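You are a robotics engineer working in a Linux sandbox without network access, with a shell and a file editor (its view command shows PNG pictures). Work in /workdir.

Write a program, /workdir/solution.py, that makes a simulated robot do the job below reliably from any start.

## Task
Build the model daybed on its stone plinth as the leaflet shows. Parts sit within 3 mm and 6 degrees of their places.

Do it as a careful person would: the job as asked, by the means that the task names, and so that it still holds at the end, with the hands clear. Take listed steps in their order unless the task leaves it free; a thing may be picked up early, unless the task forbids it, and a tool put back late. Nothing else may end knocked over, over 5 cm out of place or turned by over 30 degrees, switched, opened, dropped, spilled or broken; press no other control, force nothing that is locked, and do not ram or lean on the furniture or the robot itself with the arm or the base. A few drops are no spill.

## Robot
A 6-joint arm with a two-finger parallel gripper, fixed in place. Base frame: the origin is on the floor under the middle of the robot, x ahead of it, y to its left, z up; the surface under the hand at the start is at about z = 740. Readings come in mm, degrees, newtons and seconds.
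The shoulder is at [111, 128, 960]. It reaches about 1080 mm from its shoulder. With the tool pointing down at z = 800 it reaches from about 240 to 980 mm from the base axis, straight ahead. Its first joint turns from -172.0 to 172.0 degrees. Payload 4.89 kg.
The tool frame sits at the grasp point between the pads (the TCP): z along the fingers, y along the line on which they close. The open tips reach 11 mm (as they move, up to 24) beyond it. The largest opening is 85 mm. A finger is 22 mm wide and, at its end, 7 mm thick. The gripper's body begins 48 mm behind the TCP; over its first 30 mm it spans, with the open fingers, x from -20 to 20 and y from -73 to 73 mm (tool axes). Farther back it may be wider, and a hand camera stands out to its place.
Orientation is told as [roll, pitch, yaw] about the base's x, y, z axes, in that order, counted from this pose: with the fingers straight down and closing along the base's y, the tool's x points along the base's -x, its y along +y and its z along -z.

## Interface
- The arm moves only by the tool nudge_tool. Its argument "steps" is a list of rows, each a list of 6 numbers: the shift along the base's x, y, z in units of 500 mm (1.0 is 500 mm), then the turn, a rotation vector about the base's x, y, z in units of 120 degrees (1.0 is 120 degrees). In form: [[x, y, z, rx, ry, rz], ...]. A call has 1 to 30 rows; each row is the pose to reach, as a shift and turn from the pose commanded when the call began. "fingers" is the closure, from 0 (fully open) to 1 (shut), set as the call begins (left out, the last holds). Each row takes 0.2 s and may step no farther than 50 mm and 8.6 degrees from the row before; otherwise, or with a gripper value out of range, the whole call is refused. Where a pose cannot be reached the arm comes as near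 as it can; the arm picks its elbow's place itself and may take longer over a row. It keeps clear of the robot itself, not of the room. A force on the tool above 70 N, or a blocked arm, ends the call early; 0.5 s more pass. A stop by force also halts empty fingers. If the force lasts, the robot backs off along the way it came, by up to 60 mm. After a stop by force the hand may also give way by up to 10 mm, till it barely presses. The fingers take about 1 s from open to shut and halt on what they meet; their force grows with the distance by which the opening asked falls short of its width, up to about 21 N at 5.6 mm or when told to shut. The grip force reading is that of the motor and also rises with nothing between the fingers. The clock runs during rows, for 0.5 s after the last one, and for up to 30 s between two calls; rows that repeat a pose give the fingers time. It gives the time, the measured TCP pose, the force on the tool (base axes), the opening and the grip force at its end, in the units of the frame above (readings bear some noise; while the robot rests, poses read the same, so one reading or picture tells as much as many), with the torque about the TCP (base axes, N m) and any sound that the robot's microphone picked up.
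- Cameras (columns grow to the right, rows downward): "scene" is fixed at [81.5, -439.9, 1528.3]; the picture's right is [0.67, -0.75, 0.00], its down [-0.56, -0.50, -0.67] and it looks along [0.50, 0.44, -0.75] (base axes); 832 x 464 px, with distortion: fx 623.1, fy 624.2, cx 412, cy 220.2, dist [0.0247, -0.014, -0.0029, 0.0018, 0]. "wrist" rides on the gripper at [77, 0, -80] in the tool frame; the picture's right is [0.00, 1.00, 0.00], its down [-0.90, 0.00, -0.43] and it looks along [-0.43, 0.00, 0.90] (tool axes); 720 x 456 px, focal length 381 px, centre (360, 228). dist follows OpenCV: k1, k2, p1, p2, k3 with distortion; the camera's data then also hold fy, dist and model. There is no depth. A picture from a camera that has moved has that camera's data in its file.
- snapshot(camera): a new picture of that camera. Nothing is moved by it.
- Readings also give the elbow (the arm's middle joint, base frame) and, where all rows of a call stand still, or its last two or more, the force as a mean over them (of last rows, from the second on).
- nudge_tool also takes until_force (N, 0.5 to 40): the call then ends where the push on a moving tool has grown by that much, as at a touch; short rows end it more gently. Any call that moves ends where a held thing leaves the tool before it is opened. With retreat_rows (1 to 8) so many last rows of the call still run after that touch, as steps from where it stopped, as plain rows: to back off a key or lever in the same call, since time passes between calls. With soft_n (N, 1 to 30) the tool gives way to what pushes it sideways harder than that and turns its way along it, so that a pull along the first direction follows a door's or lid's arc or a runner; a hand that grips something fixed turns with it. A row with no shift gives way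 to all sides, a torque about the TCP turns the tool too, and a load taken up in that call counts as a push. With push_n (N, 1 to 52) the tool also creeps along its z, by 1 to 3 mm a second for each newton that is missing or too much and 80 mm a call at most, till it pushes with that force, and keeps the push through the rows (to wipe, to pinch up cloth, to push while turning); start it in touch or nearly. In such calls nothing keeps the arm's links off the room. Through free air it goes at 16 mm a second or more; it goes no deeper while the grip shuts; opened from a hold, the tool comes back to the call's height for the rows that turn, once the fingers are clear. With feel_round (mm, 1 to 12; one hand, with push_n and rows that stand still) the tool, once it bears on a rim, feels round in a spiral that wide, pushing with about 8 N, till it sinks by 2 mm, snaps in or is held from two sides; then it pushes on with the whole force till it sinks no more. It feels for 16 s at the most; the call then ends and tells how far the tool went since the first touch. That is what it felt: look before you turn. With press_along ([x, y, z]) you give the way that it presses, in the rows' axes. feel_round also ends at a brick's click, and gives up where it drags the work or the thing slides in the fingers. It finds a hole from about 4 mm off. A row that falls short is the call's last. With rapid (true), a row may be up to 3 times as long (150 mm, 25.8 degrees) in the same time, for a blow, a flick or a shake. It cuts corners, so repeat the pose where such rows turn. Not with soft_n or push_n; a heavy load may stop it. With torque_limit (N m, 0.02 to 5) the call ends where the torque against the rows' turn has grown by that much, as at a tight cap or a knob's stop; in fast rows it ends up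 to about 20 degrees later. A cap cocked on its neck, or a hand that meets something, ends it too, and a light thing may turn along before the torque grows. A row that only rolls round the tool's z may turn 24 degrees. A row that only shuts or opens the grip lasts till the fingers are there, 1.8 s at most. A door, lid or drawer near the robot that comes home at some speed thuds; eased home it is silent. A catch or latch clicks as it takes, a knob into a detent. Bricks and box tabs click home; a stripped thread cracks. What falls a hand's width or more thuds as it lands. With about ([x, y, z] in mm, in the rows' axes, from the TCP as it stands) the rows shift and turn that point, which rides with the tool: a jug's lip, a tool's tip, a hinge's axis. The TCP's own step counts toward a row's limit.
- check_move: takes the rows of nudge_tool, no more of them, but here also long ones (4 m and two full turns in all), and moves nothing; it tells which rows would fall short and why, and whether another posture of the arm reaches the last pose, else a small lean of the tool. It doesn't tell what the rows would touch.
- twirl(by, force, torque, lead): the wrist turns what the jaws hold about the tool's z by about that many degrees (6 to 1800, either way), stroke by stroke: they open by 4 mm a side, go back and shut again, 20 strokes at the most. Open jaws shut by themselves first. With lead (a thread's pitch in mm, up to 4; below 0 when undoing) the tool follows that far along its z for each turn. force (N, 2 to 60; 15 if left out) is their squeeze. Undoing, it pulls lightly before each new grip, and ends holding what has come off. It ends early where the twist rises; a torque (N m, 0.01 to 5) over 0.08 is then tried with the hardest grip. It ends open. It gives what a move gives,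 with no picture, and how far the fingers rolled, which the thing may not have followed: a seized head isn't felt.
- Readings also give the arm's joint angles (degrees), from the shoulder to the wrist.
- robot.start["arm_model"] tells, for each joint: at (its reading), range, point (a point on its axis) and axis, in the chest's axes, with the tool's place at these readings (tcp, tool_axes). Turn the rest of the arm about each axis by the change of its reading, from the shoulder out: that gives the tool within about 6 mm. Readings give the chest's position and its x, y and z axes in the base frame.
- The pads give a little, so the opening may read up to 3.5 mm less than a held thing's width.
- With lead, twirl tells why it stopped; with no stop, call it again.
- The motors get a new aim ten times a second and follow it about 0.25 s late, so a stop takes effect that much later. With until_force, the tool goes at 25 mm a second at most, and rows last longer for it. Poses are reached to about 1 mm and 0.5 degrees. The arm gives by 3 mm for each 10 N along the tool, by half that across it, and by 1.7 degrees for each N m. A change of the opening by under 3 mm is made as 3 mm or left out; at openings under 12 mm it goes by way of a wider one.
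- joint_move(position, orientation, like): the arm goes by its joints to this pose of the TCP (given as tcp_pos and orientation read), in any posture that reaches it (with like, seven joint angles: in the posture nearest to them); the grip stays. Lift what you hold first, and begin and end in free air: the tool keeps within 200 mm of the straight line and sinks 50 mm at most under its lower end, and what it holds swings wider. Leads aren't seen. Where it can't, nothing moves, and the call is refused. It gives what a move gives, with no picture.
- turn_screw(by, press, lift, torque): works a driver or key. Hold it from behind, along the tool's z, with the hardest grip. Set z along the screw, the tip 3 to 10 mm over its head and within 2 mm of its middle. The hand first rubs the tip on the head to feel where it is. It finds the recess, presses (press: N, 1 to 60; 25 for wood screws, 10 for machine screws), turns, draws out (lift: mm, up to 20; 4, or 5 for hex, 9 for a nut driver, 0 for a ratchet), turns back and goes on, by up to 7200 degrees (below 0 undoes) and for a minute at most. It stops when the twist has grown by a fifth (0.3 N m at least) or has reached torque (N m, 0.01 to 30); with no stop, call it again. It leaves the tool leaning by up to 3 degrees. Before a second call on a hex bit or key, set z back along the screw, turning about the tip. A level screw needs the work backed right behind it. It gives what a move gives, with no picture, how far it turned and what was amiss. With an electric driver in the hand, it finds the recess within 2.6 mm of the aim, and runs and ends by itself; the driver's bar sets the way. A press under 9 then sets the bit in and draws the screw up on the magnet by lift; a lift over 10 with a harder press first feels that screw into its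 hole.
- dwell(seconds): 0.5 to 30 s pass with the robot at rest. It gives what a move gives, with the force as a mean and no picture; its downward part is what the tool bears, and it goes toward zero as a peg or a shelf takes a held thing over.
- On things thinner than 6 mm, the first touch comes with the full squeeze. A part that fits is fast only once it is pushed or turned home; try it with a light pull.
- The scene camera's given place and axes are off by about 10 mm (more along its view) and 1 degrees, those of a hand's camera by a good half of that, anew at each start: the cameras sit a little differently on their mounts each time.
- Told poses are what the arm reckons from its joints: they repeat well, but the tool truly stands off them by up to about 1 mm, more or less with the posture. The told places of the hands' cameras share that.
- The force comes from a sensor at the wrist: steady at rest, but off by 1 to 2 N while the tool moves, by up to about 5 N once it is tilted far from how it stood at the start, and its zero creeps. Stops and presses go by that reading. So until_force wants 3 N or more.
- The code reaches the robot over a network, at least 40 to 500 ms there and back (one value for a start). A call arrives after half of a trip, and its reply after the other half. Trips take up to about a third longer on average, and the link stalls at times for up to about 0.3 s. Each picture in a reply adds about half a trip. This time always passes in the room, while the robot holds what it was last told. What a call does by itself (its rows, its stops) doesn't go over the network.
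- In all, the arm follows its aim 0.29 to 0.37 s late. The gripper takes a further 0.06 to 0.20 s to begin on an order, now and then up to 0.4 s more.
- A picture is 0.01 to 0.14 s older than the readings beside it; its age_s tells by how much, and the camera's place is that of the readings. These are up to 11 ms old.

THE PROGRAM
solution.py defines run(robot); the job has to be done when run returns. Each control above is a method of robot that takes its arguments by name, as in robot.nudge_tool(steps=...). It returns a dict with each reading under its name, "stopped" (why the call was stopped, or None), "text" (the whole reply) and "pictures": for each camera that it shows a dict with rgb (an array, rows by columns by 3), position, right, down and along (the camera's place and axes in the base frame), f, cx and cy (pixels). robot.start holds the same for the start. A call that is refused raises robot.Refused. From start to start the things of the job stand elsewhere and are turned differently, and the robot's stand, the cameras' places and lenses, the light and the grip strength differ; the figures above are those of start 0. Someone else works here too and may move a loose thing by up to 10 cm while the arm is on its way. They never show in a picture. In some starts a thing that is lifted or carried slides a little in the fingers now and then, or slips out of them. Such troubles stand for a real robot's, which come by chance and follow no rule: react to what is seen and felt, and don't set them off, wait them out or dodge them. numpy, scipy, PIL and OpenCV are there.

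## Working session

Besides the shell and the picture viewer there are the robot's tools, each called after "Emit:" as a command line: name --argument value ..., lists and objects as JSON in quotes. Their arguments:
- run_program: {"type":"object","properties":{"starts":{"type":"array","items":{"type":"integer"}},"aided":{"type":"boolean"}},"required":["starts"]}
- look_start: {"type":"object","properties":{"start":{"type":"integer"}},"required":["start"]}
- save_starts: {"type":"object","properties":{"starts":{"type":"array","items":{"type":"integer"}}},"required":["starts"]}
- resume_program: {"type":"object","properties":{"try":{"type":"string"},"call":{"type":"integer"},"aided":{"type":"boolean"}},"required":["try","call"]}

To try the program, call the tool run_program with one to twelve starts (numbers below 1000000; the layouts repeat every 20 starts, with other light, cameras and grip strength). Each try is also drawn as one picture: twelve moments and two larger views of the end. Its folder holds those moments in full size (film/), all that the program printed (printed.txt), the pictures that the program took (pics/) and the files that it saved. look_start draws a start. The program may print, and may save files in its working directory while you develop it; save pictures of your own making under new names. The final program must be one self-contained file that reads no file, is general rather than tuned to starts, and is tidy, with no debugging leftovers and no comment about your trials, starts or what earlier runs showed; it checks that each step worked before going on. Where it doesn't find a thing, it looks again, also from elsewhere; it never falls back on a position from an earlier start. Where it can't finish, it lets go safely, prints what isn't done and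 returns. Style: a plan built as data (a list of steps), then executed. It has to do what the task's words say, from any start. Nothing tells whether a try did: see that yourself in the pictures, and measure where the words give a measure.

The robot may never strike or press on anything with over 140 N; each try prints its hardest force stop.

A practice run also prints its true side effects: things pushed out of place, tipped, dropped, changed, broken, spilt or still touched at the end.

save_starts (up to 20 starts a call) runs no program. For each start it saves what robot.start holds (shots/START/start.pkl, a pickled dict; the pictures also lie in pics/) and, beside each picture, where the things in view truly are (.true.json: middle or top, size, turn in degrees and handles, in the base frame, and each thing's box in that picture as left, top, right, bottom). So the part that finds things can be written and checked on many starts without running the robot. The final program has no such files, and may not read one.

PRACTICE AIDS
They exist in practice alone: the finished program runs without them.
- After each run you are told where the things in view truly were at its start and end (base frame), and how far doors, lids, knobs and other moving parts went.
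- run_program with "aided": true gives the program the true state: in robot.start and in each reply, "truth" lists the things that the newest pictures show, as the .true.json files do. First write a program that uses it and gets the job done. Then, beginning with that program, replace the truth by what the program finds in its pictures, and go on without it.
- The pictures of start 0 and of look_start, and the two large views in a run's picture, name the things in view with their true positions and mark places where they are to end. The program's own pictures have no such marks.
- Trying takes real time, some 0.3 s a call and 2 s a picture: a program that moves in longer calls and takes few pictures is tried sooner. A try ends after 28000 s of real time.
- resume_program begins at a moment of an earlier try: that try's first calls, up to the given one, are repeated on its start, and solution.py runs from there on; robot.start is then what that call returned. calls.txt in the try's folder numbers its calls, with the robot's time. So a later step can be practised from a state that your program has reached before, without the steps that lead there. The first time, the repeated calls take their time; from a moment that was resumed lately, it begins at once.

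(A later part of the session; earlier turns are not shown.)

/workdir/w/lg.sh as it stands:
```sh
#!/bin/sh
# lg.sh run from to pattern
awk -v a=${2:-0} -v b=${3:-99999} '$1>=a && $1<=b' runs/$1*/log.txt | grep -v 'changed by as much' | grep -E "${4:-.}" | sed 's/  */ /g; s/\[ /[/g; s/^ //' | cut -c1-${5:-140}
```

```bash
cd /workdir && w/lg.sh 019_start16 600 765 'STEP|confirm|check red|PRINT|found|took|held|in |in:|slid|pressed|inspect' 130; echo; w/lg.sh 019_start0 764 828 'STEP|confirm|check yel|PRINT|found|took|in |in:|slid|pressed|inspect' 130
```

```text
603.8 #104 found red pad [618.97 176.82 813.61] 108 tilt 0 0.63
603.8 #104 STEP red pad (0 18.60 64) from [619. 177. 814.] cost 2.8 w37 tip[30, 0, 8] tilt 0/0 gaps 55/49 drop 5.8
610.2 #105 confirm [0.12 -0.01 -0.06] 0.11 0.63
615.8 #105 took short 0.34 error [-0.54 -0.18 -0.06] gap 36.80 force [-0.04 0.44 -0.67]
617.6 #106 held [0. 0.01 0.92 0. 0.56 0.01] 0.49 0.52 0.60
619.9 #107 held [0. 0. 1.74 -0. -1.37 0. ] 0.34 0.45 0.50
622.3 #108 held [-0. -0. 1.71 0. -1.39 0. ] 0.39 0.47 0.54
624.9 #108 in short 3.07 force [0.5 -0.2 0. ] at [-0.52 -0.65 3.14 -0.12 0.17 -0.07]
626.5 #109 held [-0. -0. 1.82 0. -1.4 0. ] 0.40 0.47 0.53
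628.3 #110 held [-0. -0. 1.79 0. -1.29 0. ] 0.41 0.45 0.53
630.6 #111 held [-0. -0. 1.68 0. -1.61 0. ] 0.43 0.47 0.55
632.8 #112 held [0. -0. 1.8 0. -1.32 0. ] 0.38 0.48 0.55
635.2 #112 in short 2.34 force [0.6 0.8 2.2] at [-0.63 -0.61 2.12 -0.71 0.3 -0.08]
636.8 #113 held [0. -0. 1.86 0. -1.34 0. ] 0.38 0.47 0.54
638.6 #114 held [-0. 0. 1.77 0. -1.21 0. ] 0.39 0.45 0.53
642.0 #114 in short 9.73 force [0.4 0. -0.2] at [-0.9 0.56 9.77 -0.12 0.17 -0.07]
643.4 #115 held [-0. 0. 1.76 0. -1.23 0. ] 0.40 0.48 0.53
645.4 #116 held [-0. -0. 1.63 0. -1.18 0. ] 0.42 0.47 0.55
647.7 #117 held [0. -0. 1.72 0. -1.39 0. ] 0.42 0.46 0.54
649.9 #118 held [0. -0. 1.82 0. -1.27 0. ] 0.40 0.46 0.54
652.2 #119 held [-0. 0. 1.78 0. -1.18 0. ] 0.41 0.46 0.52
656.0 #119 in short 2.80 force [0.6 0.2 -1.3] at [0.03 -1.22 2.92 -0.23 -0.02 -0.16]
657.6 #120 held [0. 0. 1.76 -0. -1.3 0. ] 0.39 0.45 0.53
659.4 #121 held [-0. 0. 1.59 0. -1.35 0. ] 0.41 0.47 0.54
661.6 #122 held [-0. 0. 1.68 0. -1.13 0. ] 0.42 0.47 0.55
663.7 #123 held [-0. -0. 1.65 0. -1.28 0. ] 0.41 0.47 0.54
667.3 #123 in short 2.75 force [0.5 0.4 -0.5] at [1.09 -0.71 2.82 -0.13 -0.03 -0.07]
668.8 #124 held [0. -0. 1.56 0. -1.23 0. ] 0.39 0.47 0.54
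670.6 #125 held [-0. 0. 1.67 0. -1.03 0. ] 0.42 0.49 0.54
674.1 #125 in short 1.60 force [0.5 1. 1.9] at [0.05 0.99 1.56 -0.71 0.4 -0.17]
675.7 #126 held [0. 0. 1.66 0. -1.02 0. ] 0.40 0.46 0.51
675.7 #126 PRINT Trying again: the red pad does not go in
679.4 #127 held [-0. 0.01 0.9 -0. -0.07 0.01] 0.53 0.59 0.61
700.8 #131 check red pad [619.84 177.13 813.96] [4.94 -15.23 -0.65 0. 0. -0.12] 0.74
700.8 #131 STEP red pad (0 18.60 64) from [625. 162. 813.] cost 2.8 w37 tip[30, 0, 8] tilt 0/0 gaps 55/49 drop 5.8
706.6 #132 confirm [0.05 -0.19 -0.18] 0.05 0.82
712.3 #132 took short 0.37 error [0.36 0.12 0.66] gap 36.80 force [0.74 0.46 -0.29]
714.0 #133 held [-0.01 0.02 -0.03 -0. 0.31 0. ] 0.83 0.83 0.85
716.3 #134 held [-0.01 0.01 0.52 -0. 0.3 0.01] 0.66 0.66 0.73
718.9 #135 held [-0.01 0.01 0.49 0. -0.16 0. ] 0.66 0.63 0.70
721.2 #136 held [-0. 0.01 0.71 0. -0.08 0. ] 0.63 0.61 0.69
723.5 #137 held [-0. 0.01 0.47 -0. -0.25 0. ] 0.63 0.59 0.69
725.9 #138 held [-0. 0.01 0.6 0. -0.27 0. ] 0.63 0.59 0.69
729.5 #138 in short 9.81 force [0.8 0.5 0.2] at [-0.54 0.16 9.78 0.04 -0.13 -0.26]
731.0 #139 held [-0. 0.01 0.59 -0. -0.13 0. ] 0.64 0.62 0.69
733.3 #140 held [-0. 0.01 0.54 0. -0.3 0. ] 0.64 0.60 0.69
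735.6 #141 held [-0.01 0.01 0.55 0. -0.07 0. ] 0.63 0.61 0.69
737.9 #142 held [-0.01 0.01 0.59 -0. -0.17 0. ] 0.64 0.61 0.70
740.5 #143 held [-0. 0.01 0.61 -0. -0.24 0. ] 0.64 0.61 0.71
744.7 #143 in short 0.55 force [0.7 0. -1.2] at [0.4 0.47 0.37 0.34 -0.15 -0.27]
746.8 #143 slid [1.92 19. 68.64] [0.6 2. -1.4] False
755.5 #143 pressed -0.34 [0.7 0.2 0.1]
757.2 #144 inspect [0.27 -0.05 -0.37 -0.4 0.02 0.12] 0.65 0.67
757.2 #144 STEP bolster (-86 0 76) from [664. -115. 747.] cost 0.2 w16 tip[12, 0, 3] tilt 0/0 gaps 34/28 drop 0.0
762.9 #145 confirm [0.2 -0.19 -0.02] 0.21 0.61

766.2 #127 PRINT Trying again: the yellow pad is not in the fingers
780.0 #131 found yellow pad [569.22 109.82 813.88] 112 tilt 0 0.71
780.0 #131 STEP yellow pad (0 -19.30 64) from [569. 110. 814.] cost 0.4 w37 tip[30, 0, 6] tilt 0/0 gaps 55/49 drop 0.0
786.8 #132 confirm [3.79 -9.04 -0.19] 0.03 0.78
786.8 #132 PRINT Trying again: the yellow pad lies a little differently
786.8 #132 STEP yellow pad (0 -19.30 64) from [573. 101. 814.] cost 0.4 w37 tip[30, 0, 6] tilt 0/0 gaps 55/49 drop 0.0
788.8 #133 confirm [2.43 -6.16 -0.05] 0.03 0.95
788.8 #133 PRINT Trying again: the yellow pad lies a little differently
788.8 #133 STEP yellow pad (0 -19.30 64) from [575. 95. 814.] cost 0.4 w37 tip[30, 0, 6] tilt 0/0 gaps 55/49 drop 0.0
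790.9 #134 confirm [0.08 -0.09 -0.03] 0.01 0.96
797.5 #134 took short -0.24 error [0.09 -0.23 -0.14] gap 36.80 force [1.25 -0.54 0.63]
810.8 #137 in short -0.32 force [0. -0.3 1. ] at [-0.01 -0.16 -0.38 -0.11 -0.07 0.03]
812.9 #137 slid [-1.5 -16.74 68.29] [0.8 -0.2 0.4] False
816.5 #137 slid [-1.89 -19.87 64.96] [1.4 -0.6 0.2] False
825.8 #137 pressed 0.59 [-0.2 -1.6 7.3]
827.5 #138 inspect [-0.05 1.83 -0.23 0.25 0.05 -0.14] 0.83 0.89
827.5 #138 STEP red pad (0 18.60 64) None
```

```bash
cd /workdir && ls && cat build.sh && wc -l src/*.py && ls w | head -80
```

```text
build.sh
pics
runs
shots
solution.py
src
start0
w
#!/bin/sh
# build.sh [extra files appended]
cd /workdir; cat src/*.py "$@" > solution.py; python3 -c "import ast;ast.parse(open('solution.py').read())"
    92 src/a_head.py
   138 src/b_solid.py
   200 src/c_parts.py
   314 src/d_vision.py
   147 src/e_arm.py
   325 src/f_find.py
   153 src/g_room.py
   184 src/h_grip.py
    52 src/i_plan.py
   218 src/j_eyes.py
   272 src/k_hands.py
   144 src/l_job.py
  2239 total
a.png
all.txt
b.png
base.py
c.png
c1.py
cal0.py
chaos.py
d.png
dbg.py
det.py
dev.py
e1.py
e2.py
e3.py
e4.py
exp_head.py
frameT.pkl
geo.py
lg.sh
m0.png
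m1.png
m2.png
m3.png
m4.png
mont.py
pl.py
res.py
rv.py
src_v1
src_v2
sub.py
t.py
t1.py
t10.py
t11.py
t12.py
t13.py
t14.py
t15.py
t16.py
t17.py
t18.py
t2.py
t3.py
t4.py
t5.py
t6.py
t7.py
t8.py
t9.py
```

```bash
cd /workdir && cat src/a_head.py src/b_solid.py src/c_parts.py
```

```text
"""Builds the model daybed on its plinth, step by step as the leaflet shows.

Every part has a solid model. The hand camera is calibrated on the plinth, the parts are found by
fitting their models to pictures, and each grip and path is checked against what stands around.
Lengths are in mm, angles in degrees, and a pose is a 4 x 4 matrix.
"""
import functools
import itertools
from dataclasses import dataclass, replace

import cv2
import numpy as np
from scipy import ndimage
from scipy.spatial import ConvexHull
from scipy.spatial.transform import Rotation

TABLE = 740.0
X, Y, Z = np.eye(3)
DOWN = np.diag([-1.0, 1.0, -1.0])


# ---------------------------------------------------------------- poses

def unit(v):
    v = np.asarray(v, float)
    return v / np.maximum(np.linalg.norm(v, axis=-1, keepdims=True), 1e-12)


def turn(axis, degrees):
    return rotation(np.asarray(axis, float) * np.radians(degrees))


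def rotation(vector):
    return cv2.Rodrigues(np.asarray(vector, float))[0]


def rotation_vector(R):
    return Rotation.from_matrix(R).as_rotvec()


def pose(p=(0, 0, 0), R=None):
    T = np.eye(4)
    T[:3, 3] = p
    if R is not None:
        T[:3, :3] = R
    return T


def inverse(T):
    return pose(-T[:3, :3].T @ T[:3, 3], T[:3, :3].T)


def carry(T, points):
    return points @ T[:3, :3].T + T[:3, 3]


def shifted(T, by):
    return pose(T[:3, 3] + by, T[:3, :3])


def stepped(T, step):
    """T after a shift and a turn (radians) about its own origin, both in the outer frame."""
    return pose(T[:3, 3] + step[:3], rotation(step[3:]) @ T[:3, :3])


def step_between(A, B):
    return np.r_[B[:3, 3] - A[:3, 3], rotation_vector(B[:3, :3] @ A[:3, :3].T)]


def apart(A, B):
    """Distance and angle between two poses."""
    cosine = (np.trace(B[:3, :3] @ A[:3, :3].T) - 1) / 2
    return np.linalg.norm(B[:3, 3] - A[:3, 3]), np.degrees(np.arccos(np.clip(cosine, -1, 1)))


def bearing(v):
    return np.degrees(np.arctan2(v[1], v[0]))


def heading(degrees):
    return np.array([np.cos(np.radians(degrees)), np.sin(np.radians(degrees)), 0.0])


def wrapped(degrees):
    return (degrees + 180) % 360 - 180


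def slope(v):
    """Angle between a direction and the upward one."""
    return np.degrees(np.arccos(np.clip(v[2], -1, 1)))


# ---------------------------------------------------------------- solids

WOOD, CLOTH, YELLOW, STONE, PLAIN = range(5)


class Piece:
    """A convex piece of a solid. On a rounded one only the outline counts as an edge."""

    def __init__(self, corners, colour=WOOD, rounded=False):
        corners = np.array(corners, float)
        hull = ConvexHull(corners)
        _, first, face = np.unique(np.round(hull.equations, 4) + 0.0, axis=0, return_index=True,
                                   return_inverse=True)
        face = face.ravel()
        self.normals, self.offsets = hull.equations[first, :3], -hull.equations[first, 3]
        self.corners, self.colour, self.rounded = corners[hull.vertices], colour, rounded
        self.triangles = corners[hull.simplices]
        self.edges = []
        for i, (triangle, neighbours) in enumerate(zip(hull.simplices, hull.neighbors)):
            for k, j in enumerate(neighbours):
                if i < j and face[i] != face[j]:
                    bend = self.normals[face[i]] @ self.normals[face[j]]
                    self.edges.append((*corners[np.delete(triangle, k)], rounded and bend > 0.5))


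def box(x, y, z, **more):
    return Piece(list(itertools.product(x, y, z)), **more)


def both(half):
    return -half, half


def stack(*levels, **more):
    """The hull of flat outlines, each given with its height."""
    return Piece([(x, y, z) for outline, z in levels for x, y in outline], **more)


def oblong(hx, hy, x=0.0, y=0.0):
    return [(x - hx, y - hy), (x + hx, y - hy), (x + hx, y + hy), (x - hx, y + hy)]


def circle(radius, x=0.0, y=0.0, sides=12):
    return [(x, y) + radius * heading(a)[:2] for a in (np.arange(sides) + 0.5) * 360 / sides]


def soft_oblong(hx, hy, radius, sides=3):
    return [np.array([sx * (hx - radius), sy * (hy - radius)]) + radius * heading(a)[:2] * (sx, sy)
            for sx in (-1, 1) for sy in (-1, 1) for a in np.linspace(0, 90, sides + 1)]


def rim(outline, z):
    return np.array([(x, y, z) for x, y in outline])


def along(a, b, spacing):
    n = max(1, int(round(np.linalg.norm(b - a) / spacing)))
    return a + (b - a) * ((np.arange(n) + 0.5) / n)[:, None]


class Solid:
    """A union of convex pieces, with the rims of its holes. Edges under `sunk` are not looked for."""

    def __init__(self, pieces, rims=(), spacing=2.0, sunk=-1.0):
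        self.pieces, self.rims, self.spacing, self.sunk = pieces, rims, spacing, sunk
        self.normals = np.vstack([p.normals for p in pieces]).astype(np.float32)
        self.offsets = np.concatenate([p.offsets for p in pieces]).astype(np.float32)
        self.starts = np.cumsum([0] + [len(p.offsets) for p in pieces[:-1]])
        self.colours = np.array([p.colour for p in pieces])
        self.corners = np.vstack([p.corners for p in pieces])
        self.low, self.high = self.corners.min(0), self.corners.max(0)
        self.middle = (self.low + self.high) / 2
        self.radius = np.linalg.norm(self.corners - self.middle, axis=1).max()
        self.made = {}

    def distance(self, points):
        """Signed distance from the solid; short of the true one off its corners."""
        heights = self.normals @ points.T.astype(np.float32) - self.offsets[:, None]
        ends = [*self.starts[1:], len(heights)]
        return np.min([heights[a:b].max(0) for a, b in zip(self.starts, ends)], axis=0)

    def hits(self, points, eye, through=False):
        """For each piece and point: does the piece lie between the point and the eye?"""
        height = self.normals @ points.T.astype(np.float32)
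        room = self.offsets[:, None] - (0.0 if through else 0.08) - height
        rate = (self.normals @ eye.astype(np.float32))[:, None] - height
        t = room / np.where(np.abs(rate) < 1e-6, 1e-6, rate)
        inward = rate < -1e-6
        entry, leave = np.where(inward, t, -np.inf), np.where(inward, np.inf, t)
        ends = [*self.starts[1:], len(t)]
        entry = np.array([entry[a:b].max(0) for a, b in zip(self.starts, ends)])
        leave = np.array([leave[a:b].min(0) for a, b in zip(self.starts, ends)])
        return (entry < leave) & (entry < 1) & (through | (leave > 0.002))

    def edge_samples(self):
        """Points on the true edges, their directions, and which are rounded or rims."""
        if 'edges' not in self.made:
            rows = [(p, unit(b - a), soft, False) for piece in self.pieces
                    for a, b, soft in piece.edges for p in along(a, b, self.spacing) if p[2] > self.sunk]
            points, tangents = (np.array([r[i] for r in rows]) for i in (0, 1))
            u = unit(np.cross(tangents, (0.31, 0.57, 0.76)))
            v = np.cross(tangents, u)
            ring = [self.distance(points + 0.3 * (np.cos(a) * u + np.sin(a) * v)) < 0
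                    for a in np.arange(72) * np.pi / 36 + 0.013]
            filled = np.sum(ring, axis=0)
            _, first = np.unique(np.round(points / (0.6 * self.spacing)), axis=0, return_index=True)
            rows = [rows[i] for i in sorted(first) if filled[i] < 66 and abs(filled[i] - 36) > 1]
            rows += [(p, unit(b - a), False, True) for loop in self.rims
                     for a, b in zip(loop, np.roll(loop, 1, axis=0))
                     for p in along(a, b, min(self.spacing, 1.5))]
            self.made['edges'] = tuple(np.array(column) for column in zip(*rows))
        return self.made['edges']

    def skin(self, spacing):
        """Points spread over the surface."""
        if spacing not in self.made:
            points = []
            for piece in self.pieces:
                for a, b, c in piece.triangles:
                    longest = max(np.linalg.norm(e) for e in (b - a, c - a, c - b))
                    n = int(2 * longest / spacing) + 1
                    i, j = np.nonzero(np.add.outer(np.arange(n + 1), np.arange(n + 1)) <= n)
                    points.append(a + np.outer(i / n, b - a) + np.outer(j / n, c - a))
            points = np.vstack(points)
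            points = points[self.distance(points) > -0.5]
            points = points[np.argsort(-np.linalg.norm(points - self.middle, axis=1))]
            _, first = np.unique(np.floor(points / spacing + 0.37), axis=0, return_index=True)
            self.made[spacing] = points[first]
        return self.made[spacing]


def resting(solid, R, place, z=TABLE):
    """The pose of a solid so turned, with its middle over a place and its lowest point at a height."""
    corners = solid.corners @ R.T
    middle = (corners.min(0) + corners.max(0)) / 2
    return pose((place[0] - middle[0], place[1] - middle[1], z - corners[:, 2].min()), R)


# ---------------------------------------------------------------- the kit

PIN_X, PIN_Y = 104.0, 45.0
PINS = [(x, y) for x in both(PIN_X) for y in both(PIN_Y)]


def tenon(hx, hy, x=0.0):
    return stack((oblong(hx - 1, hy - 1, x), 0), (oblong(hx, hy, x), 1.5), (oblong(hx, hy, x), 10))


def valance(half, arcs, top):
    """The scalloped board under an apron."""
    span = 2 * half / arcs
    pieces = [box(both(half), both(3), (3.6, top))]
    for x in np.linspace(-half, half, arcs + 1):
        ends = [(np.clip(x + dx, -half, half), z) for dx, z in ((0, 0), (-0.3 * span, 3.6), (0.3 * span, 3.6))]
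        pieces.append(Piece([(px, y, z) for px, z in ends for y in both(3)]))
    return pieces


def padded(hx, hy, height, colour, x=0.0, bevel=1.2):
    def outline(inset):
        return [p + (x, 0) for p in soft_oblong(hx - inset, hy - inset, 1.5, 1)]
    return stack((outline(bevel), 0), (outline(0), bevel), (outline(0), height - bevel),
                 (outline(bevel), height), colour=colour, rounded=True)


PLINTH = Solid([box(both(130), both(70), (0, 16), colour=STONE)],
               [rim(oblong(5.5, 5.5, x, y), 16) for x, y in PINS], spacing=3.0, sunk=15)
PLINTH_SPACE = Solid([box(both(130), both(70), (0, 200), colour=PLAIN)])
LEG = Solid([tenon(5, 5),
             stack((oblong(9, 9), 10), (oblong(9, 9), 14), (oblong(7, 7), 17)),
             stack((oblong(7, 7), 17), (oblong(9, 9), 27), (oblong(9, 9), 40)),
             stack((circle(3.05), 40), (circle(3.05), 58), (circle(1.5), 61), rounded=True)], spacing=1.0)
SHORT_APRON = Solid([box(both(54), both(9), (12, 17)), box(both(35.5), both(9), (17, 22)),
                     *valance(35, 3, 12)],
                    [rim(circle(3.6, x), z) for x in both(PIN_Y) for z in (12, 17)], spacing=1.5)
LONG_APRON = Solid([box(both(113), both(9), (17, 22)), *valance(94, 5, 17)],
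                   [rim(circle(3.6, x), z) for x in both(PIN_X) for z in (17, 22)])
FRAME = Solid([box(both(115), (s * 38, s * 56), (0, 12)) for s in (-1, 1)]
              + [box((s * 97, s * 115), both(38), (0, 12)) for s in (-1, 1)]
              + [box((x - 7, x + 7), both(38), (0, 8)) for x in (-62, 0, 62)],
              [rim(circle(3.6, x, y), 12) for x, y in PINS]
              + [rim(oblong(12.5, 3, x, 47), 12) for x in both(55)]
              + [rim(oblong(3, 20.5, x, -5), 12) for x in both(106)], spacing=3.0)
RED_PAD, YELLOW_PAD = (Solid([padded(96.5, 18.5, 12, colour)], spacing=3.0) for colour in (CLOTH, YELLOW))
BOLSTER = Solid([stack(*[(outline, z) for z in (0, 14.5)], colour=colour, rounded=True) for outline, colour in (
    (oblong(19.6, 7.6), CLOTH),
    *(([(s * x, y) for x, y in soft_oblong(34.5, 7.6, 3, 2) if x > 0] + [(s * 19.6, y) for y in both(7.6)], YELLOW)
      for s in (-1, 1)))],
    [rim([(x, y) for y in both(7)], 14.5) for x in both(19.6)], spacing=1.5)
CUSHION = Solid([stack(*[(soft_oblong(half, half, 8.2), z) for half, z in ((16, 0), (17.4, 7), (16.5, 13.3))],
                       colour=YELLOW, rounded=True)], spacing=1.5)
LOW_TABLE = Solid([box(both(35), both(23), (20, 24)), box(both(33), both(21), (14, 20))]
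                  + [stack((oblong(3, 3, x, y), 0), (oblong(3, 3, x, y), 14))
                     for x in both(30) for y in both(18)], spacing=1.5)
BACKREST = Solid([box(both(110), both(4), (10, 39)), box(both(52), both(4), (39, 45)),
                  tenon(12, 2.5, -55), tenon(12, 2.5, 55)])
ARMREST = Solid([box(both(47), both(4), (10, 27)), box((-20, 47), both(4), (27, 36)), tenon(20, 2.5)],
                spacing=1.5)


# The bench: fixed holders, told from the middle of the backrest's one, with y toward the leaflet.
HOLDERS = [Solid([box(both(85), both(12), (0, 12), colour=PLAIN)], sunk=11),
           Solid([box(both(114), (-120, -40), (0, 3), colour=PLAIN)]
                 + [box((s * 100, s * 114), (-120, -40), (0, 22), colour=PLAIN) for s in (-1, 1)], sunk=11),
           Solid([box((170, 279), (-55, 25), (0, 3), colour=PLAIN)]
                 + [box((x, x + 14), (-55, 25), (0, 22), colour=PLAIN) for x in (170, 265)], sunk=11),
           Solid([box((169, 201), (-302, -118), (0, 12), colour=PLAIN)],
                 [rim(oblong(5.75, 5.75, 185, y), 12) for y in (-282, -234, -186, -138)], sunk=11),
           Solid([box((236, 308), (-284, -216), (0, 12), colour=PLAIN)], sunk=11)]
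# How parts stand in their holders, and the racks' outer top edges, with x pointing away from the rack.
RACKED = {'backrest': [pose((0, 0, 2))], 'armrest': [pose((x, -250, 2), turn(Z, 90)) for x in (249, 295)],
          'long apron': [pose((0, y, 5)) for y in (-55, -105)]}
LEDGES = [pose((x, y, 22), turn(Z, yaw))
          for x, y, yaw in ((-114, -80, 180), (114, -80, 0), (170, -15, 180), (279, -15, 0))]
# The parts of another kit stand to the right: a rack of posts, a roof and a base.
OTHER_KIT = Solid([box((450, 590), (-314, -234), (0, 12), colour=PLAIN),
                   box((461, 579), (-307, -241), (0, 160), colour=PLAIN),
                   stack(*[([(520, -92) + radius * heading(a)[:2] for a in range(0, 360, 60)], z)
                           for radius, z in ((98, 0), (98, 14), (12, 70))], colour=PLAIN),
                   box((615, 860), (-340, -100), (0, 60), colour=PLAIN)])
WALLS = Solid([box((-700, -467), (-1200, 500), (0, 1500), colour=PLAIN),
               box((-700, 1500), (255, 500), (0, 1500), colour=PLAIN)])
BENCH = rim([(-455, -600), (600, -600), (600, 240), (-455, 240)], 0)
# A leaflet leans on its stand; it is told from the middle of its lower edge.
LEAFLET = Solid([stack((oblong(214, 104, 0, 98), 0), (oblong(214, 28, 0, 174), 268), colour=PLAIN)])


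@dataclass(eq=False)
class Pinch:
    """A way to hold a part: the axis closed along, where the faces lie on it, and where the tips may
    be on the other two. These axes may be turned about x by a `roll`. A `rough` pinch only serves to
    set the part down better."""
    axis: int
    faces: tuple
    spots: tuple
    heights: tuple
    cost: float = 0.0
    rough: bool = False
    roll: float = 0.0


@dataclass(eq=False)
class Kind:
    """A kind of part: how many there are, its turns that look alike, and how it may lie and be held.

    The rounder its edges, the greater the `doubt` in what a picture shows of it between the fingers;
    a `rail` shows only its edge there, and a `soft` part has no sharp outline at all. What can't be stood up in one go has `perches`: pairs of poses on
    the bench. Let go in the first, it tips into the second, in which it can be taken properly. `parks`
    are the ways to leave it on the bare table, the best first.
    """
    name: str
    solid: Solid
    count: int
    alike: int
    rests: list
    pinches: list
    doubt: float = 0.02
    rail: bool = False
    soft: bool = False
    perches: list = ()
    parks: list = (np.eye(3),)

    def flips(self, T):
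        """A pose, and the one end for end if that is easily taken for it."""
        return [T, T @ pose(R=turn(Z, 180))] if self.alike == 1 else [T]

    def twins(self, T):
        return [T @ pose(R=turn(Z, 360 * i / self.alike)) for i in range(self.alike)]

    def nearest(self, T, other):
        """That twin of a pose which is turned most like another pose."""
        return min(self.twins(T), key=lambda twin: apart(twin, other)[1])


def rolled(*angles, about=X):
    return [turn(about, angle) for angle in angles]


def mirrored(*values):
    return sorted({s * value for value in values for s in (-1, 1)})


def propped(height, *places):
    """Perches of a rail that lies aslant on a ledge, its foot outward; it touches at this height and place."""
    flat = np.array([-Y, Z, -X]).T
    return [[ledge @ pose(R=turn(Y, angle)) @ pose(4 * Z, flat @ turn(Z, face)) @ pose((-x, 0, -z))
             for angle, z in ((30, height), (50, 30.5))] for ledge in LEDGES for face in (0, 180) for x in places]


def teetering(apron, rolls, *places):
    """Perches of an apron that lies across its rack, rolled on to one edge of its top board."""
    top = Solid(apron.pieces[:1])
    return [[resting(top, turn(Z, yaw) @ R, place, 22) for R in rolled(roll, 0)]
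            for roll in rolls for yaw in (0, 180) for place in places]


PAD_PINCHES = [Pinch(1, both(18.5), mirrored(30), (2, 5.5, 7.5)),
               Pinch(1, both(18.5), mirrored(0, 50, 70), (5.5, 7.5), 1)]
KINDS = {kind.name: kind for kind in (
    Kind('seat frame', FRAME, 1, 1, rolled(0),
         [Pinch(0, both(7), mirrored(0), (1.8, 3.5)), Pinch(0, both(7), mirrored(15), (1.8, 3.5), 1)]),
    Kind('red pad', RED_PAD, 1, 2, rolled(0), PAD_PINCHES, doubt=0.6),
    Kind('yellow pad', YELLOW_PAD, 1, 2, rolled(0), PAD_PINCHES, doubt=0.6),
    Kind('long apron', LONG_APRON, 2, 2, rolled(0, 71, 180),
         [Pinch(1, both(9), mirrored(40), (11, 15)), Pinch(1, both(9), mirrored(0, 20, 60, 75), (11, 15), 1),
          Pinch(1, both(9), mirrored(0, 40, 75), (20,), 1, rough=True),
          *(Pinch(2, (-0.4, 23.2), mirrored(19, 56), (-1.2 * s,), 1, rough=True, roll=19 * s) for s in (-1, 1))],
         perches=teetering(LONG_APRON, both(50), (0, -80)), parks=rolled(71, 121)),
    Kind('backrest', BACKREST, 1, 2, rolled(0, 90, 40),
         [Pinch(1, both(4), mirrored(45), (24, 29)), Pinch(1, both(4), mirrored(0, 60), (24, 29), 1),
          Pinch(2, (10, 45), mirrored(0, 25), mirrored(1, 2.5), rough=True),
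          Pinch(2, (10, 39), mirrored(82, 100), mirrored(1, 2.5), 1, rough=True)],
         rail=True, perches=propped(30, -20, 20), parks=rolled(90)),
    Kind('low table', LOW_TABLE, 1, 2, rolled(0, 90, 180),
         [Pinch(1, both(23), mirrored(0, 15), (12, 16)), Pinch(0, both(35), mirrored(0, 10), (12, 16), 0.2),
          Pinch(0, both(35), range(-18, 19, 6), (12, 16, 20), 1, rough=True),
          Pinch(0, both(33), range(-18, 19, 6), (8, 11, 14, 17), 1, rough=True)],
         parks=rolled(0, 90, 180)),
    Kind('short apron', SHORT_APRON, 2, 2, rolled(0, 63, 90, 180),
         [Pinch(1, both(9), mirrored(0, 10, 22), (9, 12, 15)),
          Pinch(0, both(35.25), range(-14, 15, 2), range(-6, 34, 2), 1, rough=True)],
         perches=teetering(SHORT_APRON, mirrored(0, 30, 50), (224.5, -15)), parks=rolled(0, 90, 180)),
    Kind('armrest', ARMREST, 2, 1, rolled(0, 90, -90, 40, -40),
         [Pinch(1, both(4), (0, 10, 20, 33), (16, 24, 28, 30)), Pinch(1, both(4), (-35, -20), (16, 20), 0.5),
          Pinch(2, (10, 36), (33, 37), mirrored(1, 2.5), rough=True),
          Pinch(2, (10, 27), (-33, -37), mirrored(1, 2.5), 0.5, rough=True),
          Pinch(0, (-20, 47), range(-8, 9, 2), range(30, 45, 2), 1, rough=True)],
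         rail=True, perches=propped(27, -23), parks=rolled(90, -90)),
    Kind('bolster', BOLSTER, 2, 2, rolled(0),
         [Pinch(1, both(8), mirrored(0, 12, 24), (3, 6)), Pinch(0, both(35), mirrored(0), (3, 6), 0.5)],
         soft=True),
    Kind('cushion', CUSHION, 2, 4, rolled(0),
         [Pinch(axis, both(17.85), mirrored(0, 5), (3, 5)) for axis in (0, 1)], soft=True),
    Kind('leg', LEG, 4, 4, rolled(0, 55, 90, about=Y),
         [Pinch(axis, both(9), mirrored(0, 4, 8), (19, 24, 29, 33)) for axis in (0, 1)],
         parks=rolled(0, 90, about=Y)))}
```

```bash
cd /workdir && cat src/d_vision.py src/e_arm.py
```

```text
# ---------------------------------------------------------------- the hand's shape

def tip_reach(gap):
    """How far the finger tips stand beyond the TCP at an opening."""
    return np.sqrt(57.5 ** 2 - (gap / 2 - 5.5) ** 2) - 33.0


@functools.cache
def finger_pieces(gap):
    h, e = gap / 2, tip_reach(gap)
    knuckle = (np.interp(gap, (0, 25, 55, 85), (48, 57, 58, 59.5)),
               np.interp(gap, (0, 25, 55, 85), (-61.5, -66.6, -75, -84)))

    def link(side, a, b, radius, half):
        ends = [p for end in (a, b) for p in circle(radius, *end, sides=6)]
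        return Piece([(x, side * y, z) for x in both(half) for y, z in ends], PLAIN)

    pieces = []
    for side in (-1, 1):
        pieces += [box(both(11), (side * h, side * (h + 7)), (e - 38, e), colour=PLAIN),
                   box(both(9), (side * (h + 7), side * (h + 13.5)), (e - 40, e - 5), colour=PLAIN),
                   link(side, (h + 8, e - 45), (h + 24, e - 49), 7.5, 15),
                   link(side, (h + 24, e - 49), knuckle, 7.5, 15),
                   link(side, (h + 8, e - 45), (13, -80), 7.0, 19.5)]
    return pieces


BODY = Solid([stack((oblong(22, 24), -46), (oblong(22, 44), -83), (oblong(35, 44), -96)),
              stack((circle(51), -96), (circle(51), -290)),
              box((60, 106), both(21), (-116, -70)), box((-56, 70), both(18), (-122, -78))])


@functools.cache
def hand_skin(gap, spacing=2.0):
    """Points on the hand in the tool frame, closest at the finger tips."""
    pieces = finger_pieces(gap)
    tips, links = pieces[:2] + pieces[5:7], pieces[2:5] + pieces[7:]
    return np.vstack([Solid(tips).skin(spacing), Solid(links).skin(spacing + 4),
                      BODY.skin(spacing + 8)]).astype(np.float32)


# ---------------------------------------------------------------- pictures

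MOUNT = pose((77, 0, -80), turn(Z, 90) @ turn(X, -25.46))


def chroma(rgb):
    smooth = cv2.GaussianBlur(rgb.astype(np.float32), (0, 0), 0.8) + 4
    log = np.log(smooth)
    return log[..., 0] - log[..., 1], log[..., 1] - log[..., 2], smooth[..., 0]


def table_chroma(rgb):
    """The table's tint in a picture: it stands for the camera's colour cast."""
    a, b, red = chroma(rgb)
    like = (a > 0.08) & (a < 0.42) & (b > 0.18) & (b < 0.5) & (b > 0.85 * a) & (red > 60)
    return (np.median(a[like]), np.median(b[like])) if like.sum() > 2000 else (0.22, 0.32)


def ramp(value, low, high):
    return np.clip((value - low) / (high - low), 0, 1)


class Camera:
    """What is known of the hand camera: its true seat relative to the told one, and its tint."""

    def __init__(self, tint):
        self.seat, self.tint = np.eye(4), tint


class View:
    """A picture with its place, sorted into the colours of the kit."""

    def __init__(self, picture, camera, gap):
        axes = np.array([picture['right'], picture['down'], picture['along']]).T
        self.told = pose(picture['position'], Rotation.from_matrix(axes).as_matrix())
        self.camera, self.gap, self.rgb = camera, gap, picture['rgb']
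        self.f = picture['f']
        self.centre = np.array([picture['cx'], picture['cy']]) - 0.5
        self.size = np.array(self.rgb.shape[1::-1])
        self.smooth = cv2.GaussianBlur(self.rgb.astype(np.float32), (0, 0), 0.6)
        a, b, red = chroma(self.rgb)
        a, b = a - camera.tint[0], b - camera.tint[1]
        self.colours = cv2.merge([
            ramp(a - 0.6 * b, 0.09, 0.2) * ramp(a, -0.02, 0.05),
            ramp(0.6 * b - a, 0.14, 0.24) * ramp(b, 0.08, 0.16),
            ramp(-a, 0.12, 0.18) * ramp(0.6 * b - a, 0.02, 0.06) * ramp(-b, 0, 0.1) * ramp(red, 25, 40),
            ramp(-a, 0.06, 0.11) * ramp(-b, 0.14, 0.2)])
        self.mask_hand()

    @property
    def place(self):
        return self.told @ self.camera.seat

    @property
    def tool(self):
        return self.told @ inverse(MOUNT)

    def project(self, points):
        T = self.place
        local = (points - T[:3, 3]) @ T[:3, :3]
        depth = np.maximum(local[:, 2], 1.0)
        return local[:, :2] / depth[:, None] * self.f + self.centre, local[:, 2]

    def blot(self, image, pieces, T, margin):
        """Zeroes the image where the pieces show, and a margin (px) around."""
        for piece in pieces:
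            uv, depth = self.project(carry(T, piece.corners))
            if depth.min() > 5:
                outline = cv2.convexHull(np.round(np.clip(uv, -3000, 3000) * 8).astype(np.int32))
                cv2.fillConvexPoly(image, outline, 0, shift=3)
                cv2.polylines(image, [outline], True, 0, 2 * margin, shift=3)

    def mask_hand(self):
        free = np.pad(np.ones(self.size[::-1] - 6, np.uint8), 3)
        self.blot(free, finger_pieces(round(self.gap)), self.tool, 5)
        self.free = free > 0

    def shows(self, uv):
        u, v = np.clip(np.round(uv), 0, self.size - 1).astype(int).T
        return self.free[v, u]


# ---------------------------------------------------------------- fitting models to pictures

CHANNEL = np.array([0, 0, 1, 2, -1])


@dataclass
class Edges:
    """The edge samples of a solid that a view shows; the normals of an outline point outward."""
    points: np.ndarray
    uv: np.ndarray
    normal: np.ndarray
    outline: np.ndarray
    rim: np.ndarray
    channel: np.ndarray


def seen_edges(solid, T, view, others=(), pitch=2.5):
    eye = view.place[:3, 3]
    local_eye = carry(inverse(T), eye)
    points, tangents, rounded, rims = solid.edge_samples()
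    stride = max(1, int(pitch * np.linalg.norm(local_eye - solid.middle) / view.f / solid.spacing))
    index = np.arange(0, len(points), stride)
    uv, depth = view.project(carry(T, points[index]))
    index = index[view.shows(uv) & (depth > 20)]
    across = np.cross(tangents[index], unit(local_eye - points[index]))
    index = index[np.linalg.norm(across, axis=1) > 0.3]
    if len(index) < 4:
        return None
    index = index[~solid.hits(points[index], local_eye).any(0)]
    for other, place in others:
        if len(index):
            back = inverse(place)
            index = index[~other.hits(carry(back @ T, points[index]), carry(back, eye)).any(0)]
    if len(index) < 4:
        return None
    p = points[index]
    across = unit(np.cross(tangents[index], local_eye - p))
    ahead, behind = (solid.hits(p + s * across, local_eye, through=True) for s in (0.25, -0.25))
    outline = (ahead.any(0) != behind.any(0)) & ~rims[index]
    across[ahead.any(0) & outline] *= -1
    channel = CHANNEL[solid.colours[(ahead | behind).argmax(0)]]
    world = carry(T, p)
    uv = view.project(world)[0]
    run = unit(view.project(carry(T, p + 0.2 * tangents[index]))[0] - uv)
    normal = np.c_[-run[:, 1], run[:, 0]]
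    normal *= np.sign(((view.project(carry(T, p + 0.2 * across))[0] - uv) * normal).sum(1))[:, None]
    keep = outline | ~rounded[index]
    return Edges(world[keep], uv[keep], normal[keep], outline[keep], rims[index][keep], channel[keep])


def profiles(image, edges, steps):
    grid = (edges.uv[:, None] + steps[None, :, None] * edges.normal[:, None]).astype(np.float32)
    return cv2.remap(image, grid[..., 0], grid[..., 1], cv2.INTER_LINEAR,
                     borderMode=cv2.BORDER_REPLICATE)


def match_edges(edges, view, reach):
    """How far along its normal each sample finds an edge in the picture, and how clear that is."""
    pace = 0.5 if reach < 6 else 1.0
    pad = int(2 / pace)
    n = int(np.ceil(reach / pace))
    steps = np.arange(-n - pad, n + pad + 1) * pace
    rows = np.arange(len(edges.uv))
    shade = profiles(view.smooth, edges, steps)
    k = int(1 / pace)
    change = np.linalg.norm(shade[:, 2 * k:] - shade[:, :-2 * k], axis=2)
    change = change[:, pad - k - 1:change.shape[1] - (pad - k - 1)]
    level = np.linalg.norm(shade[:, 2 * pad:] + shade[:, :-2 * pad], axis=2) / 2
    before, here, after = change[:, :-2], change[:, 1:-1], change[:, 2:]
    contrast = here / (level + 40)
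    clear = (here >= before) * (here > after) * ramp(contrast, 0.03, 0.14)
    own = profiles(view.colours, edges, steps)[rows, :, np.maximum(edges.channel, 0)]
    inside, outside = own[:, :-2 * pad], own[:, 2 * pad:]
    coloured = (edges.outline & (edges.channel >= 0))[:, None]
    if reach < 6:
        clear *= np.where(coloured, (0.25 + 0.75 * inside) * (1 - 0.5 * outside), 0.6)
    else:
        clear *= np.where(coloured, inside * (1 - outside), 0.3 * edges.rim[:, None])
    steps = steps[pad:-pad]
    best = (clear * (1 + contrast) * np.exp(-(steps / reach) ** 2)).argmax(1)
    a, b, c = before[rows, best], here[rows, best], after[rows, best]
    found = steps[best] + pace * np.clip(0.5 * (a - c) / np.minimum(a - 2 * b + c, -1e-6), -0.5, 0.5)
    return found, clear[rows, best] * view.shows(edges.uv + found[:, None] * edges.normal)


def pull(edges, view):
    """How each sample's place along its normal changes as its point moves (px per mm)."""
    T = view.place
    local = (edges.points - T[:3, 3]) @ T[:3, :3]
    scaled = edges.normal * view.f / local[:, 2:]
    return np.c_[scaled, -(scaled * local[:, :2]).sum(1) / local[:, 2]] @ T[:3, :3].T


def solve(J, found, weight, scale, prior, wanted):
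    """A robust least-squares step; the prior pulls it toward the wanted one."""
    step = np.zeros(J.shape[1])
    for width in (2.0, 1.4, 1.0, 1.0):
        w = weight / (1 + ((found - J @ step) / (width * scale)) ** 2) ** 2
        information = (J * w[:, None]).T @ J
        step = np.linalg.solve(information + prior, J.T @ (w * found) + prior @ wanted)
    return step, information


def stiffness(shift, angle):
    """The prior for spreads along (mm) and about (degrees) the three axes."""
    return np.diag(1 / np.r_[np.ones(3) * shift, np.radians(np.ones(3) * angle)] ** 2)


FREE, UNTILTED = stiffness(15, 20), stiffness(15, (0.01, 0.01, 20))
SLIDING = stiffness((15, 15, 0.3), (0.01, 0.01, 10))
SEATED = stiffness((4, 4, 1), (1, 1, 5))
COARSE, FINE = (10, 8, 6, 4, 3), (4, 3, 2, 2)


def alone(solid):
    return [(solid, np.eye(4))]


def group_edges(group, T, view, others, pitch=2.5):
    """The edges that a view shows of solids that are fixed to one another."""
    placed = [(solid, T @ local) for solid, local in group]
    found = [seen_edges(*member, view, [*others, *(m for m in placed if m is not member)], pitch)
             for member in placed]
    found = [vars(edges).values() for edges in found if edges is not None and len(edges.uv)]
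    return Edges(*map(np.concatenate, zip(*found))) if found else None


def fit(group, T, views, prior, reaches, others=()):
    """Moves a group of solids till their edges lie on those in the views."""
    anchor = T
    for reach in reaches:
        rows = []
        for view in views:
            edges = group_edges(group, T, view, others, max(2.5, 0.6 * reach))
            if edges is not None:
                g = pull(edges, view)
                found, clear = match_edges(edges, view, reach)
                rows.append((np.c_[g, np.cross(edges.points - T[:3, 3], g)], found,
                             clear * min(1, 60 / len(clear))))
        if not rows:
            break
        J, found, weight = (np.concatenate(column) for column in zip(*rows))
        step, _ = solve(J, found, weight * 3 / reach, 0.45 * reach, prior, step_between(T, anchor))
        T = stepped(T, step)
    return T


def likeness(group, T, views, others=()):
    """How well the views bear out a pose: near 1 if its outline is found all round."""
    found, total = 0.0, 1e-6
    for view in views:
        edges = group_edges(group, T, view, others)
        if edges is not None:
            offset, clear = match_edges(edges, view, 2)
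            clear = clear * ramp(-np.abs(offset), -2.0, -0.6)
            outer = edges.outline & (edges.channel >= 0)
            found += clear[outer].sum() + 0.5 * (clear[~outer] / 0.6 - 0.4).sum()
            total += outer.sum() + 0.15 * (~outer).sum()
    return found / total


def refit(group, poses, views, prior, others=()):
    """The likeliest pose near some given ones, and its likeness; a fit near the first one is favoured."""
    tried = [fit(group, poses[0], views, prior, FINE, others)]
    tried += [fit(group, T, views, prior, COARSE + FINE, others) for T in poses]
    scores = np.array([likeness(group, T, views, others) for T in tried])
    best = np.argmax(scores + 0.03 * (np.arange(len(tried)) == 0))
    return tried[best], scores[best]


def calibrate(camera, views, plinth, reaches):
    """Fits the camera's seat and the plinth's pose together. Returns that pose and the misfit (px)."""
    prior = np.diag(np.r_[np.diag(stiffness(30, (0.3, 0.3, 30))), np.diag(stiffness(10, 2))])
    for reach in reaches:
        rows = []
        for view in views:
            edges = seen_edges(PLINTH, plinth, view)
            if edges is not None:
                C, g = view.place, pull(edges, view)
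                own, local = g @ C[:3, :3], carry(inverse(C), edges.points)
                J = np.c_[g, np.cross(edges.points - plinth[:3, 3], g), -own, -np.cross(local, own)]
                rows.append((J, *match_edges(edges, view, reach)))
        J, found, weight = (np.concatenate(column) for column in zip(*rows))
        step, _ = solve(J, found, weight * 2 / reach ** 2, 0.45 * reach, prior, np.zeros(12))
        plinth = stepped(plinth, step[:6])
        camera.seat = camera.seat @ pose(step[6:9], rotation(step[9:]))
        for view in views:
            view.mask_hand()
    return plinth, np.sqrt(np.average((found - J @ step) ** 2, weights=weight + 1e-9))


# ---------------------------------------------------------------- the arm

class Trouble(Exception):
    """Something did not go as planned; the step may be tried again."""


class Kinematics:
    """Joint angles of the arm, elbow up, for stacks of tool poses."""

    def __init__(self, start):
        model = start['arm_model']
        points = np.array(model['point']) + start['chest position']
        self.base = points[0]
        side = np.array(model['axis'][1])

        def in_plane(v):
            return np.linalg.norm(v - side * (v @ side))

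        self.upper, self.fore = in_plane(points[3] - points[1]), in_plane(points[4] - points[3])
        self.offset = (points[5] - points[0]) @ side
        to_tcp = np.array(model['tcp']) + start['chest position'] - points[5]
        self.wrist, self.hand = abs(to_tcp @ model['axis'][5]), abs(to_tcp @ model['axis'][6])

    def solve(self, poses):
        """Angles (swing, shoulder, elbow, pitch, bend, roll) and the middles of the wrist's links."""
        x, z = poses[:, :3, 0], poses[:, :3, 2]
        centre = poses[:, :3, 3] - self.hand * z
        c = centre - self.base
        flat = np.maximum(np.hypot(c[:, 0], c[:, 1]), self.offset + 1)
        swing = np.arctan2(c[:, 1], c[:, 0]) - np.arcsin(self.offset / flat)
        out = np.c_[np.cos(swing), np.sin(swing), 0 * swing]
        side = np.cross(Z, out)
        u = unit(np.cross(z, side))
        w = c - self.wrist * u
        r, h = (w * out).sum(1), w[:, 2]
        cosine = (r ** 2 + h ** 2 - self.upper ** 2 - self.fore ** 2) / (2 * self.upper * self.fore)
        elbow = np.arccos(np.clip(cosine, -1, 1))
        shoulder = np.arctan2(r, h) - np.arctan2(self.fore * np.sin(elbow),
                                                 self.upper + self.fore * np.cos(elbow))
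        pitch = shoulder + elbow + np.pi / 2 - np.arctan2((u * out).sum(1), u[:, 2])
        bend = np.arccos(np.clip((z * side).sum(1), -1, 1))
        roll = np.arctan2(-(x * np.cross(z, u)).sum(1), -(x * u).sum(1))
        second = centre - self.wrist * u
        links = np.stack([centre, second, second - (self.offset - 7) * side], axis=1)
        return np.degrees(np.c_[swing, shoulder, elbow, pitch, bend, roll]), links, r

    def reaches(self, poses, chart, spare=1.0):
        """Can the arm take these poses, clear of itself and the room? A goal wants something to spare."""
        q, links, out = self.solve(poses)
        swing, _, elbow, pitch, bend, roll = q.T
        folded = np.abs(pitch - 88)
        return ((elbow > 5 + 12 * spare) & (elbow < 156 - 6 * spare) & (out > 100 + 10 * spare)
                & (folded < 143 - 5 * spare) & (np.abs(roll) < 173 - 4 * spare) & (np.abs(swing) < 107 - 3 * spare)
                & (bend > 18 + 4 * spare) & (bend < 143 - 4 * spare - 14 * ramp(folded, 60, 110))
                & (chart.over(links, 60).min(1) > 68 + 10 * spare))


def leaning(axis):
    """The shortest turn from straight down to this tool axis."""
    normal = np.cross(-Z, axis)
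    return rotation(unit(normal) * np.arctan2(np.linalg.norm(normal), -axis[2]))


def yaw_of(T):
    return bearing((leaning(T[:3, 2]).T @ T[:3, :3] @ DOWN)[:, 0])


def upright(p, yaw, tilt=0.0):
    """A tool pose whose camera looks toward the yaw; a tilt leans the fingers that way too."""
    return pose(p, turn(Z, yaw) @ turn(Y, -tilt) @ DOWN)


def straight(A, B, pace=46.0, swing=7.8):
    step = step_between(A, B)
    n = int(np.ceil(max(np.linalg.norm(step[:3]) / pace, np.degrees(np.linalg.norm(step[3:])) / swing, 1)))
    return [stepped(A, step * (i + 1) / n) for i in range(n)]


class Arm:
    """Sends poses to the robot and keeps its last readings."""

    def __init__(self, robot):
        self.robot, self.kin = robot, Kinematics(robot.start)
        self.read(robot.start)
        self.aim, self.opening = self.pose, self.gap
        self.camera = Camera(table_chroma(robot.start['pictures']['wrist']['rgb']))
        self.biases = []

    def read(self, reply):
        self.reply, self.gap = reply, reply['finger_gap']
        self.force = np.array(reply.get('mean force', reply['force']), float)
        R = Rotation.from_euler('xyz', reply['orientation'], degrees=True).as_matrix() @ DOWN
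        self.pose = pose(reply['tcp_pos'], R)

    def follow(self, poses, opening=None, **options):
        """Goes through the poses. False if a call was stopped or fell short."""
        if opening is not None:
            self.opening = float(np.clip(opening, 0, 85.3))
            options['fingers'] = 1 - self.opening / 85.3
        for first in range(0, len(poses), 30):
            batch = poses[first:first + 30]
            steps = [step_between(self.aim, T) for T in batch]
            rows = [[*map(float, s[:3] / 500), *map(float, np.degrees(s[3:]) / 120)] for s in steps]
            self.read(self.robot.nudge_tool(steps=rows, **options))
            self.aim = batch[-1]
            distance, angle = apart(self.pose, self.aim)
            if self.reply['stopped'] or distance > 4 or angle > 2:
                self.aim = self.pose
                return False
        return True

    def line(self, T, pace=46.0, rest=0, **options):
        return self.follow(straight(self.aim, T, pace) + [T] * rest, **options)

    def swing(self, A, B):
        """Poses on an arc round the robot from A to B; the wrist rolls the way that its joint allows."""
        rolls = self.kin.solve(np.array([A, B]))[0]
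        first, last = yaw_of(A), yaw_of(B)
        last += 360 * np.round((first + np.diff(rolls[:, 0] - rolls[:, 5])[0] - last) / 360)
        lean = np.degrees(np.arccos(np.clip(A[:3, 2] @ B[:3, 2], -1, 1)))
        a, b = (np.array([np.hypot(*T[:2, 3]), bearing(T[:3, 3]), T[2, 3]]) for T in (A, B))
        length = np.linalg.norm((b - a) * (1, np.radians(max(a[0], b[0])), 1))
        n = int(np.ceil(max(length / 46, np.hypot(last - first, 1.2 * lean) / 7.0, 1)))
        poses = []
        for t in np.arange(1, n + 1) / n:
            axis, (radius, angle, height) = unit(A[:3, 2] * (1 - t) + B[:3, 2] * t), a + t * (b - a)
            poses.append(pose(radius * heading(angle) + height * Z,
                              leaning(axis) @ turn(Z, first + t * (last - first)) @ DOWN))
        return [T for pair in zip([A] + poses, poses) for T in straight(*pair, 48, 8.3)]

    def look(self):
        """A picture from the hand. Its told place is brought into the frame of the tool's readings."""
        view = View(self.robot.snapshot(camera='wrist')['pictures']['wrist'], self.camera, self.gap)
        bias = view.tool[:3, 3] - self.pose[:3, 3]
        self.biases.append(bias)
        view.told = shifted(view.told, -(bias + np.mean(self.biases[-25:], axis=0)) / 2)
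        view.mask_hand()
        return view


def aimed(point, distance, azimuth, elevation, seat=np.eye(4)):
    """The tool pose at which the camera looks at a point."""
    T = upright((0, 0, 0), azimuth, 90 - elevation - 25.46)
    camera = T @ MOUNT @ seat
    return shifted(T, point - distance * camera[:3, 2] - camera[:3, 3])
```

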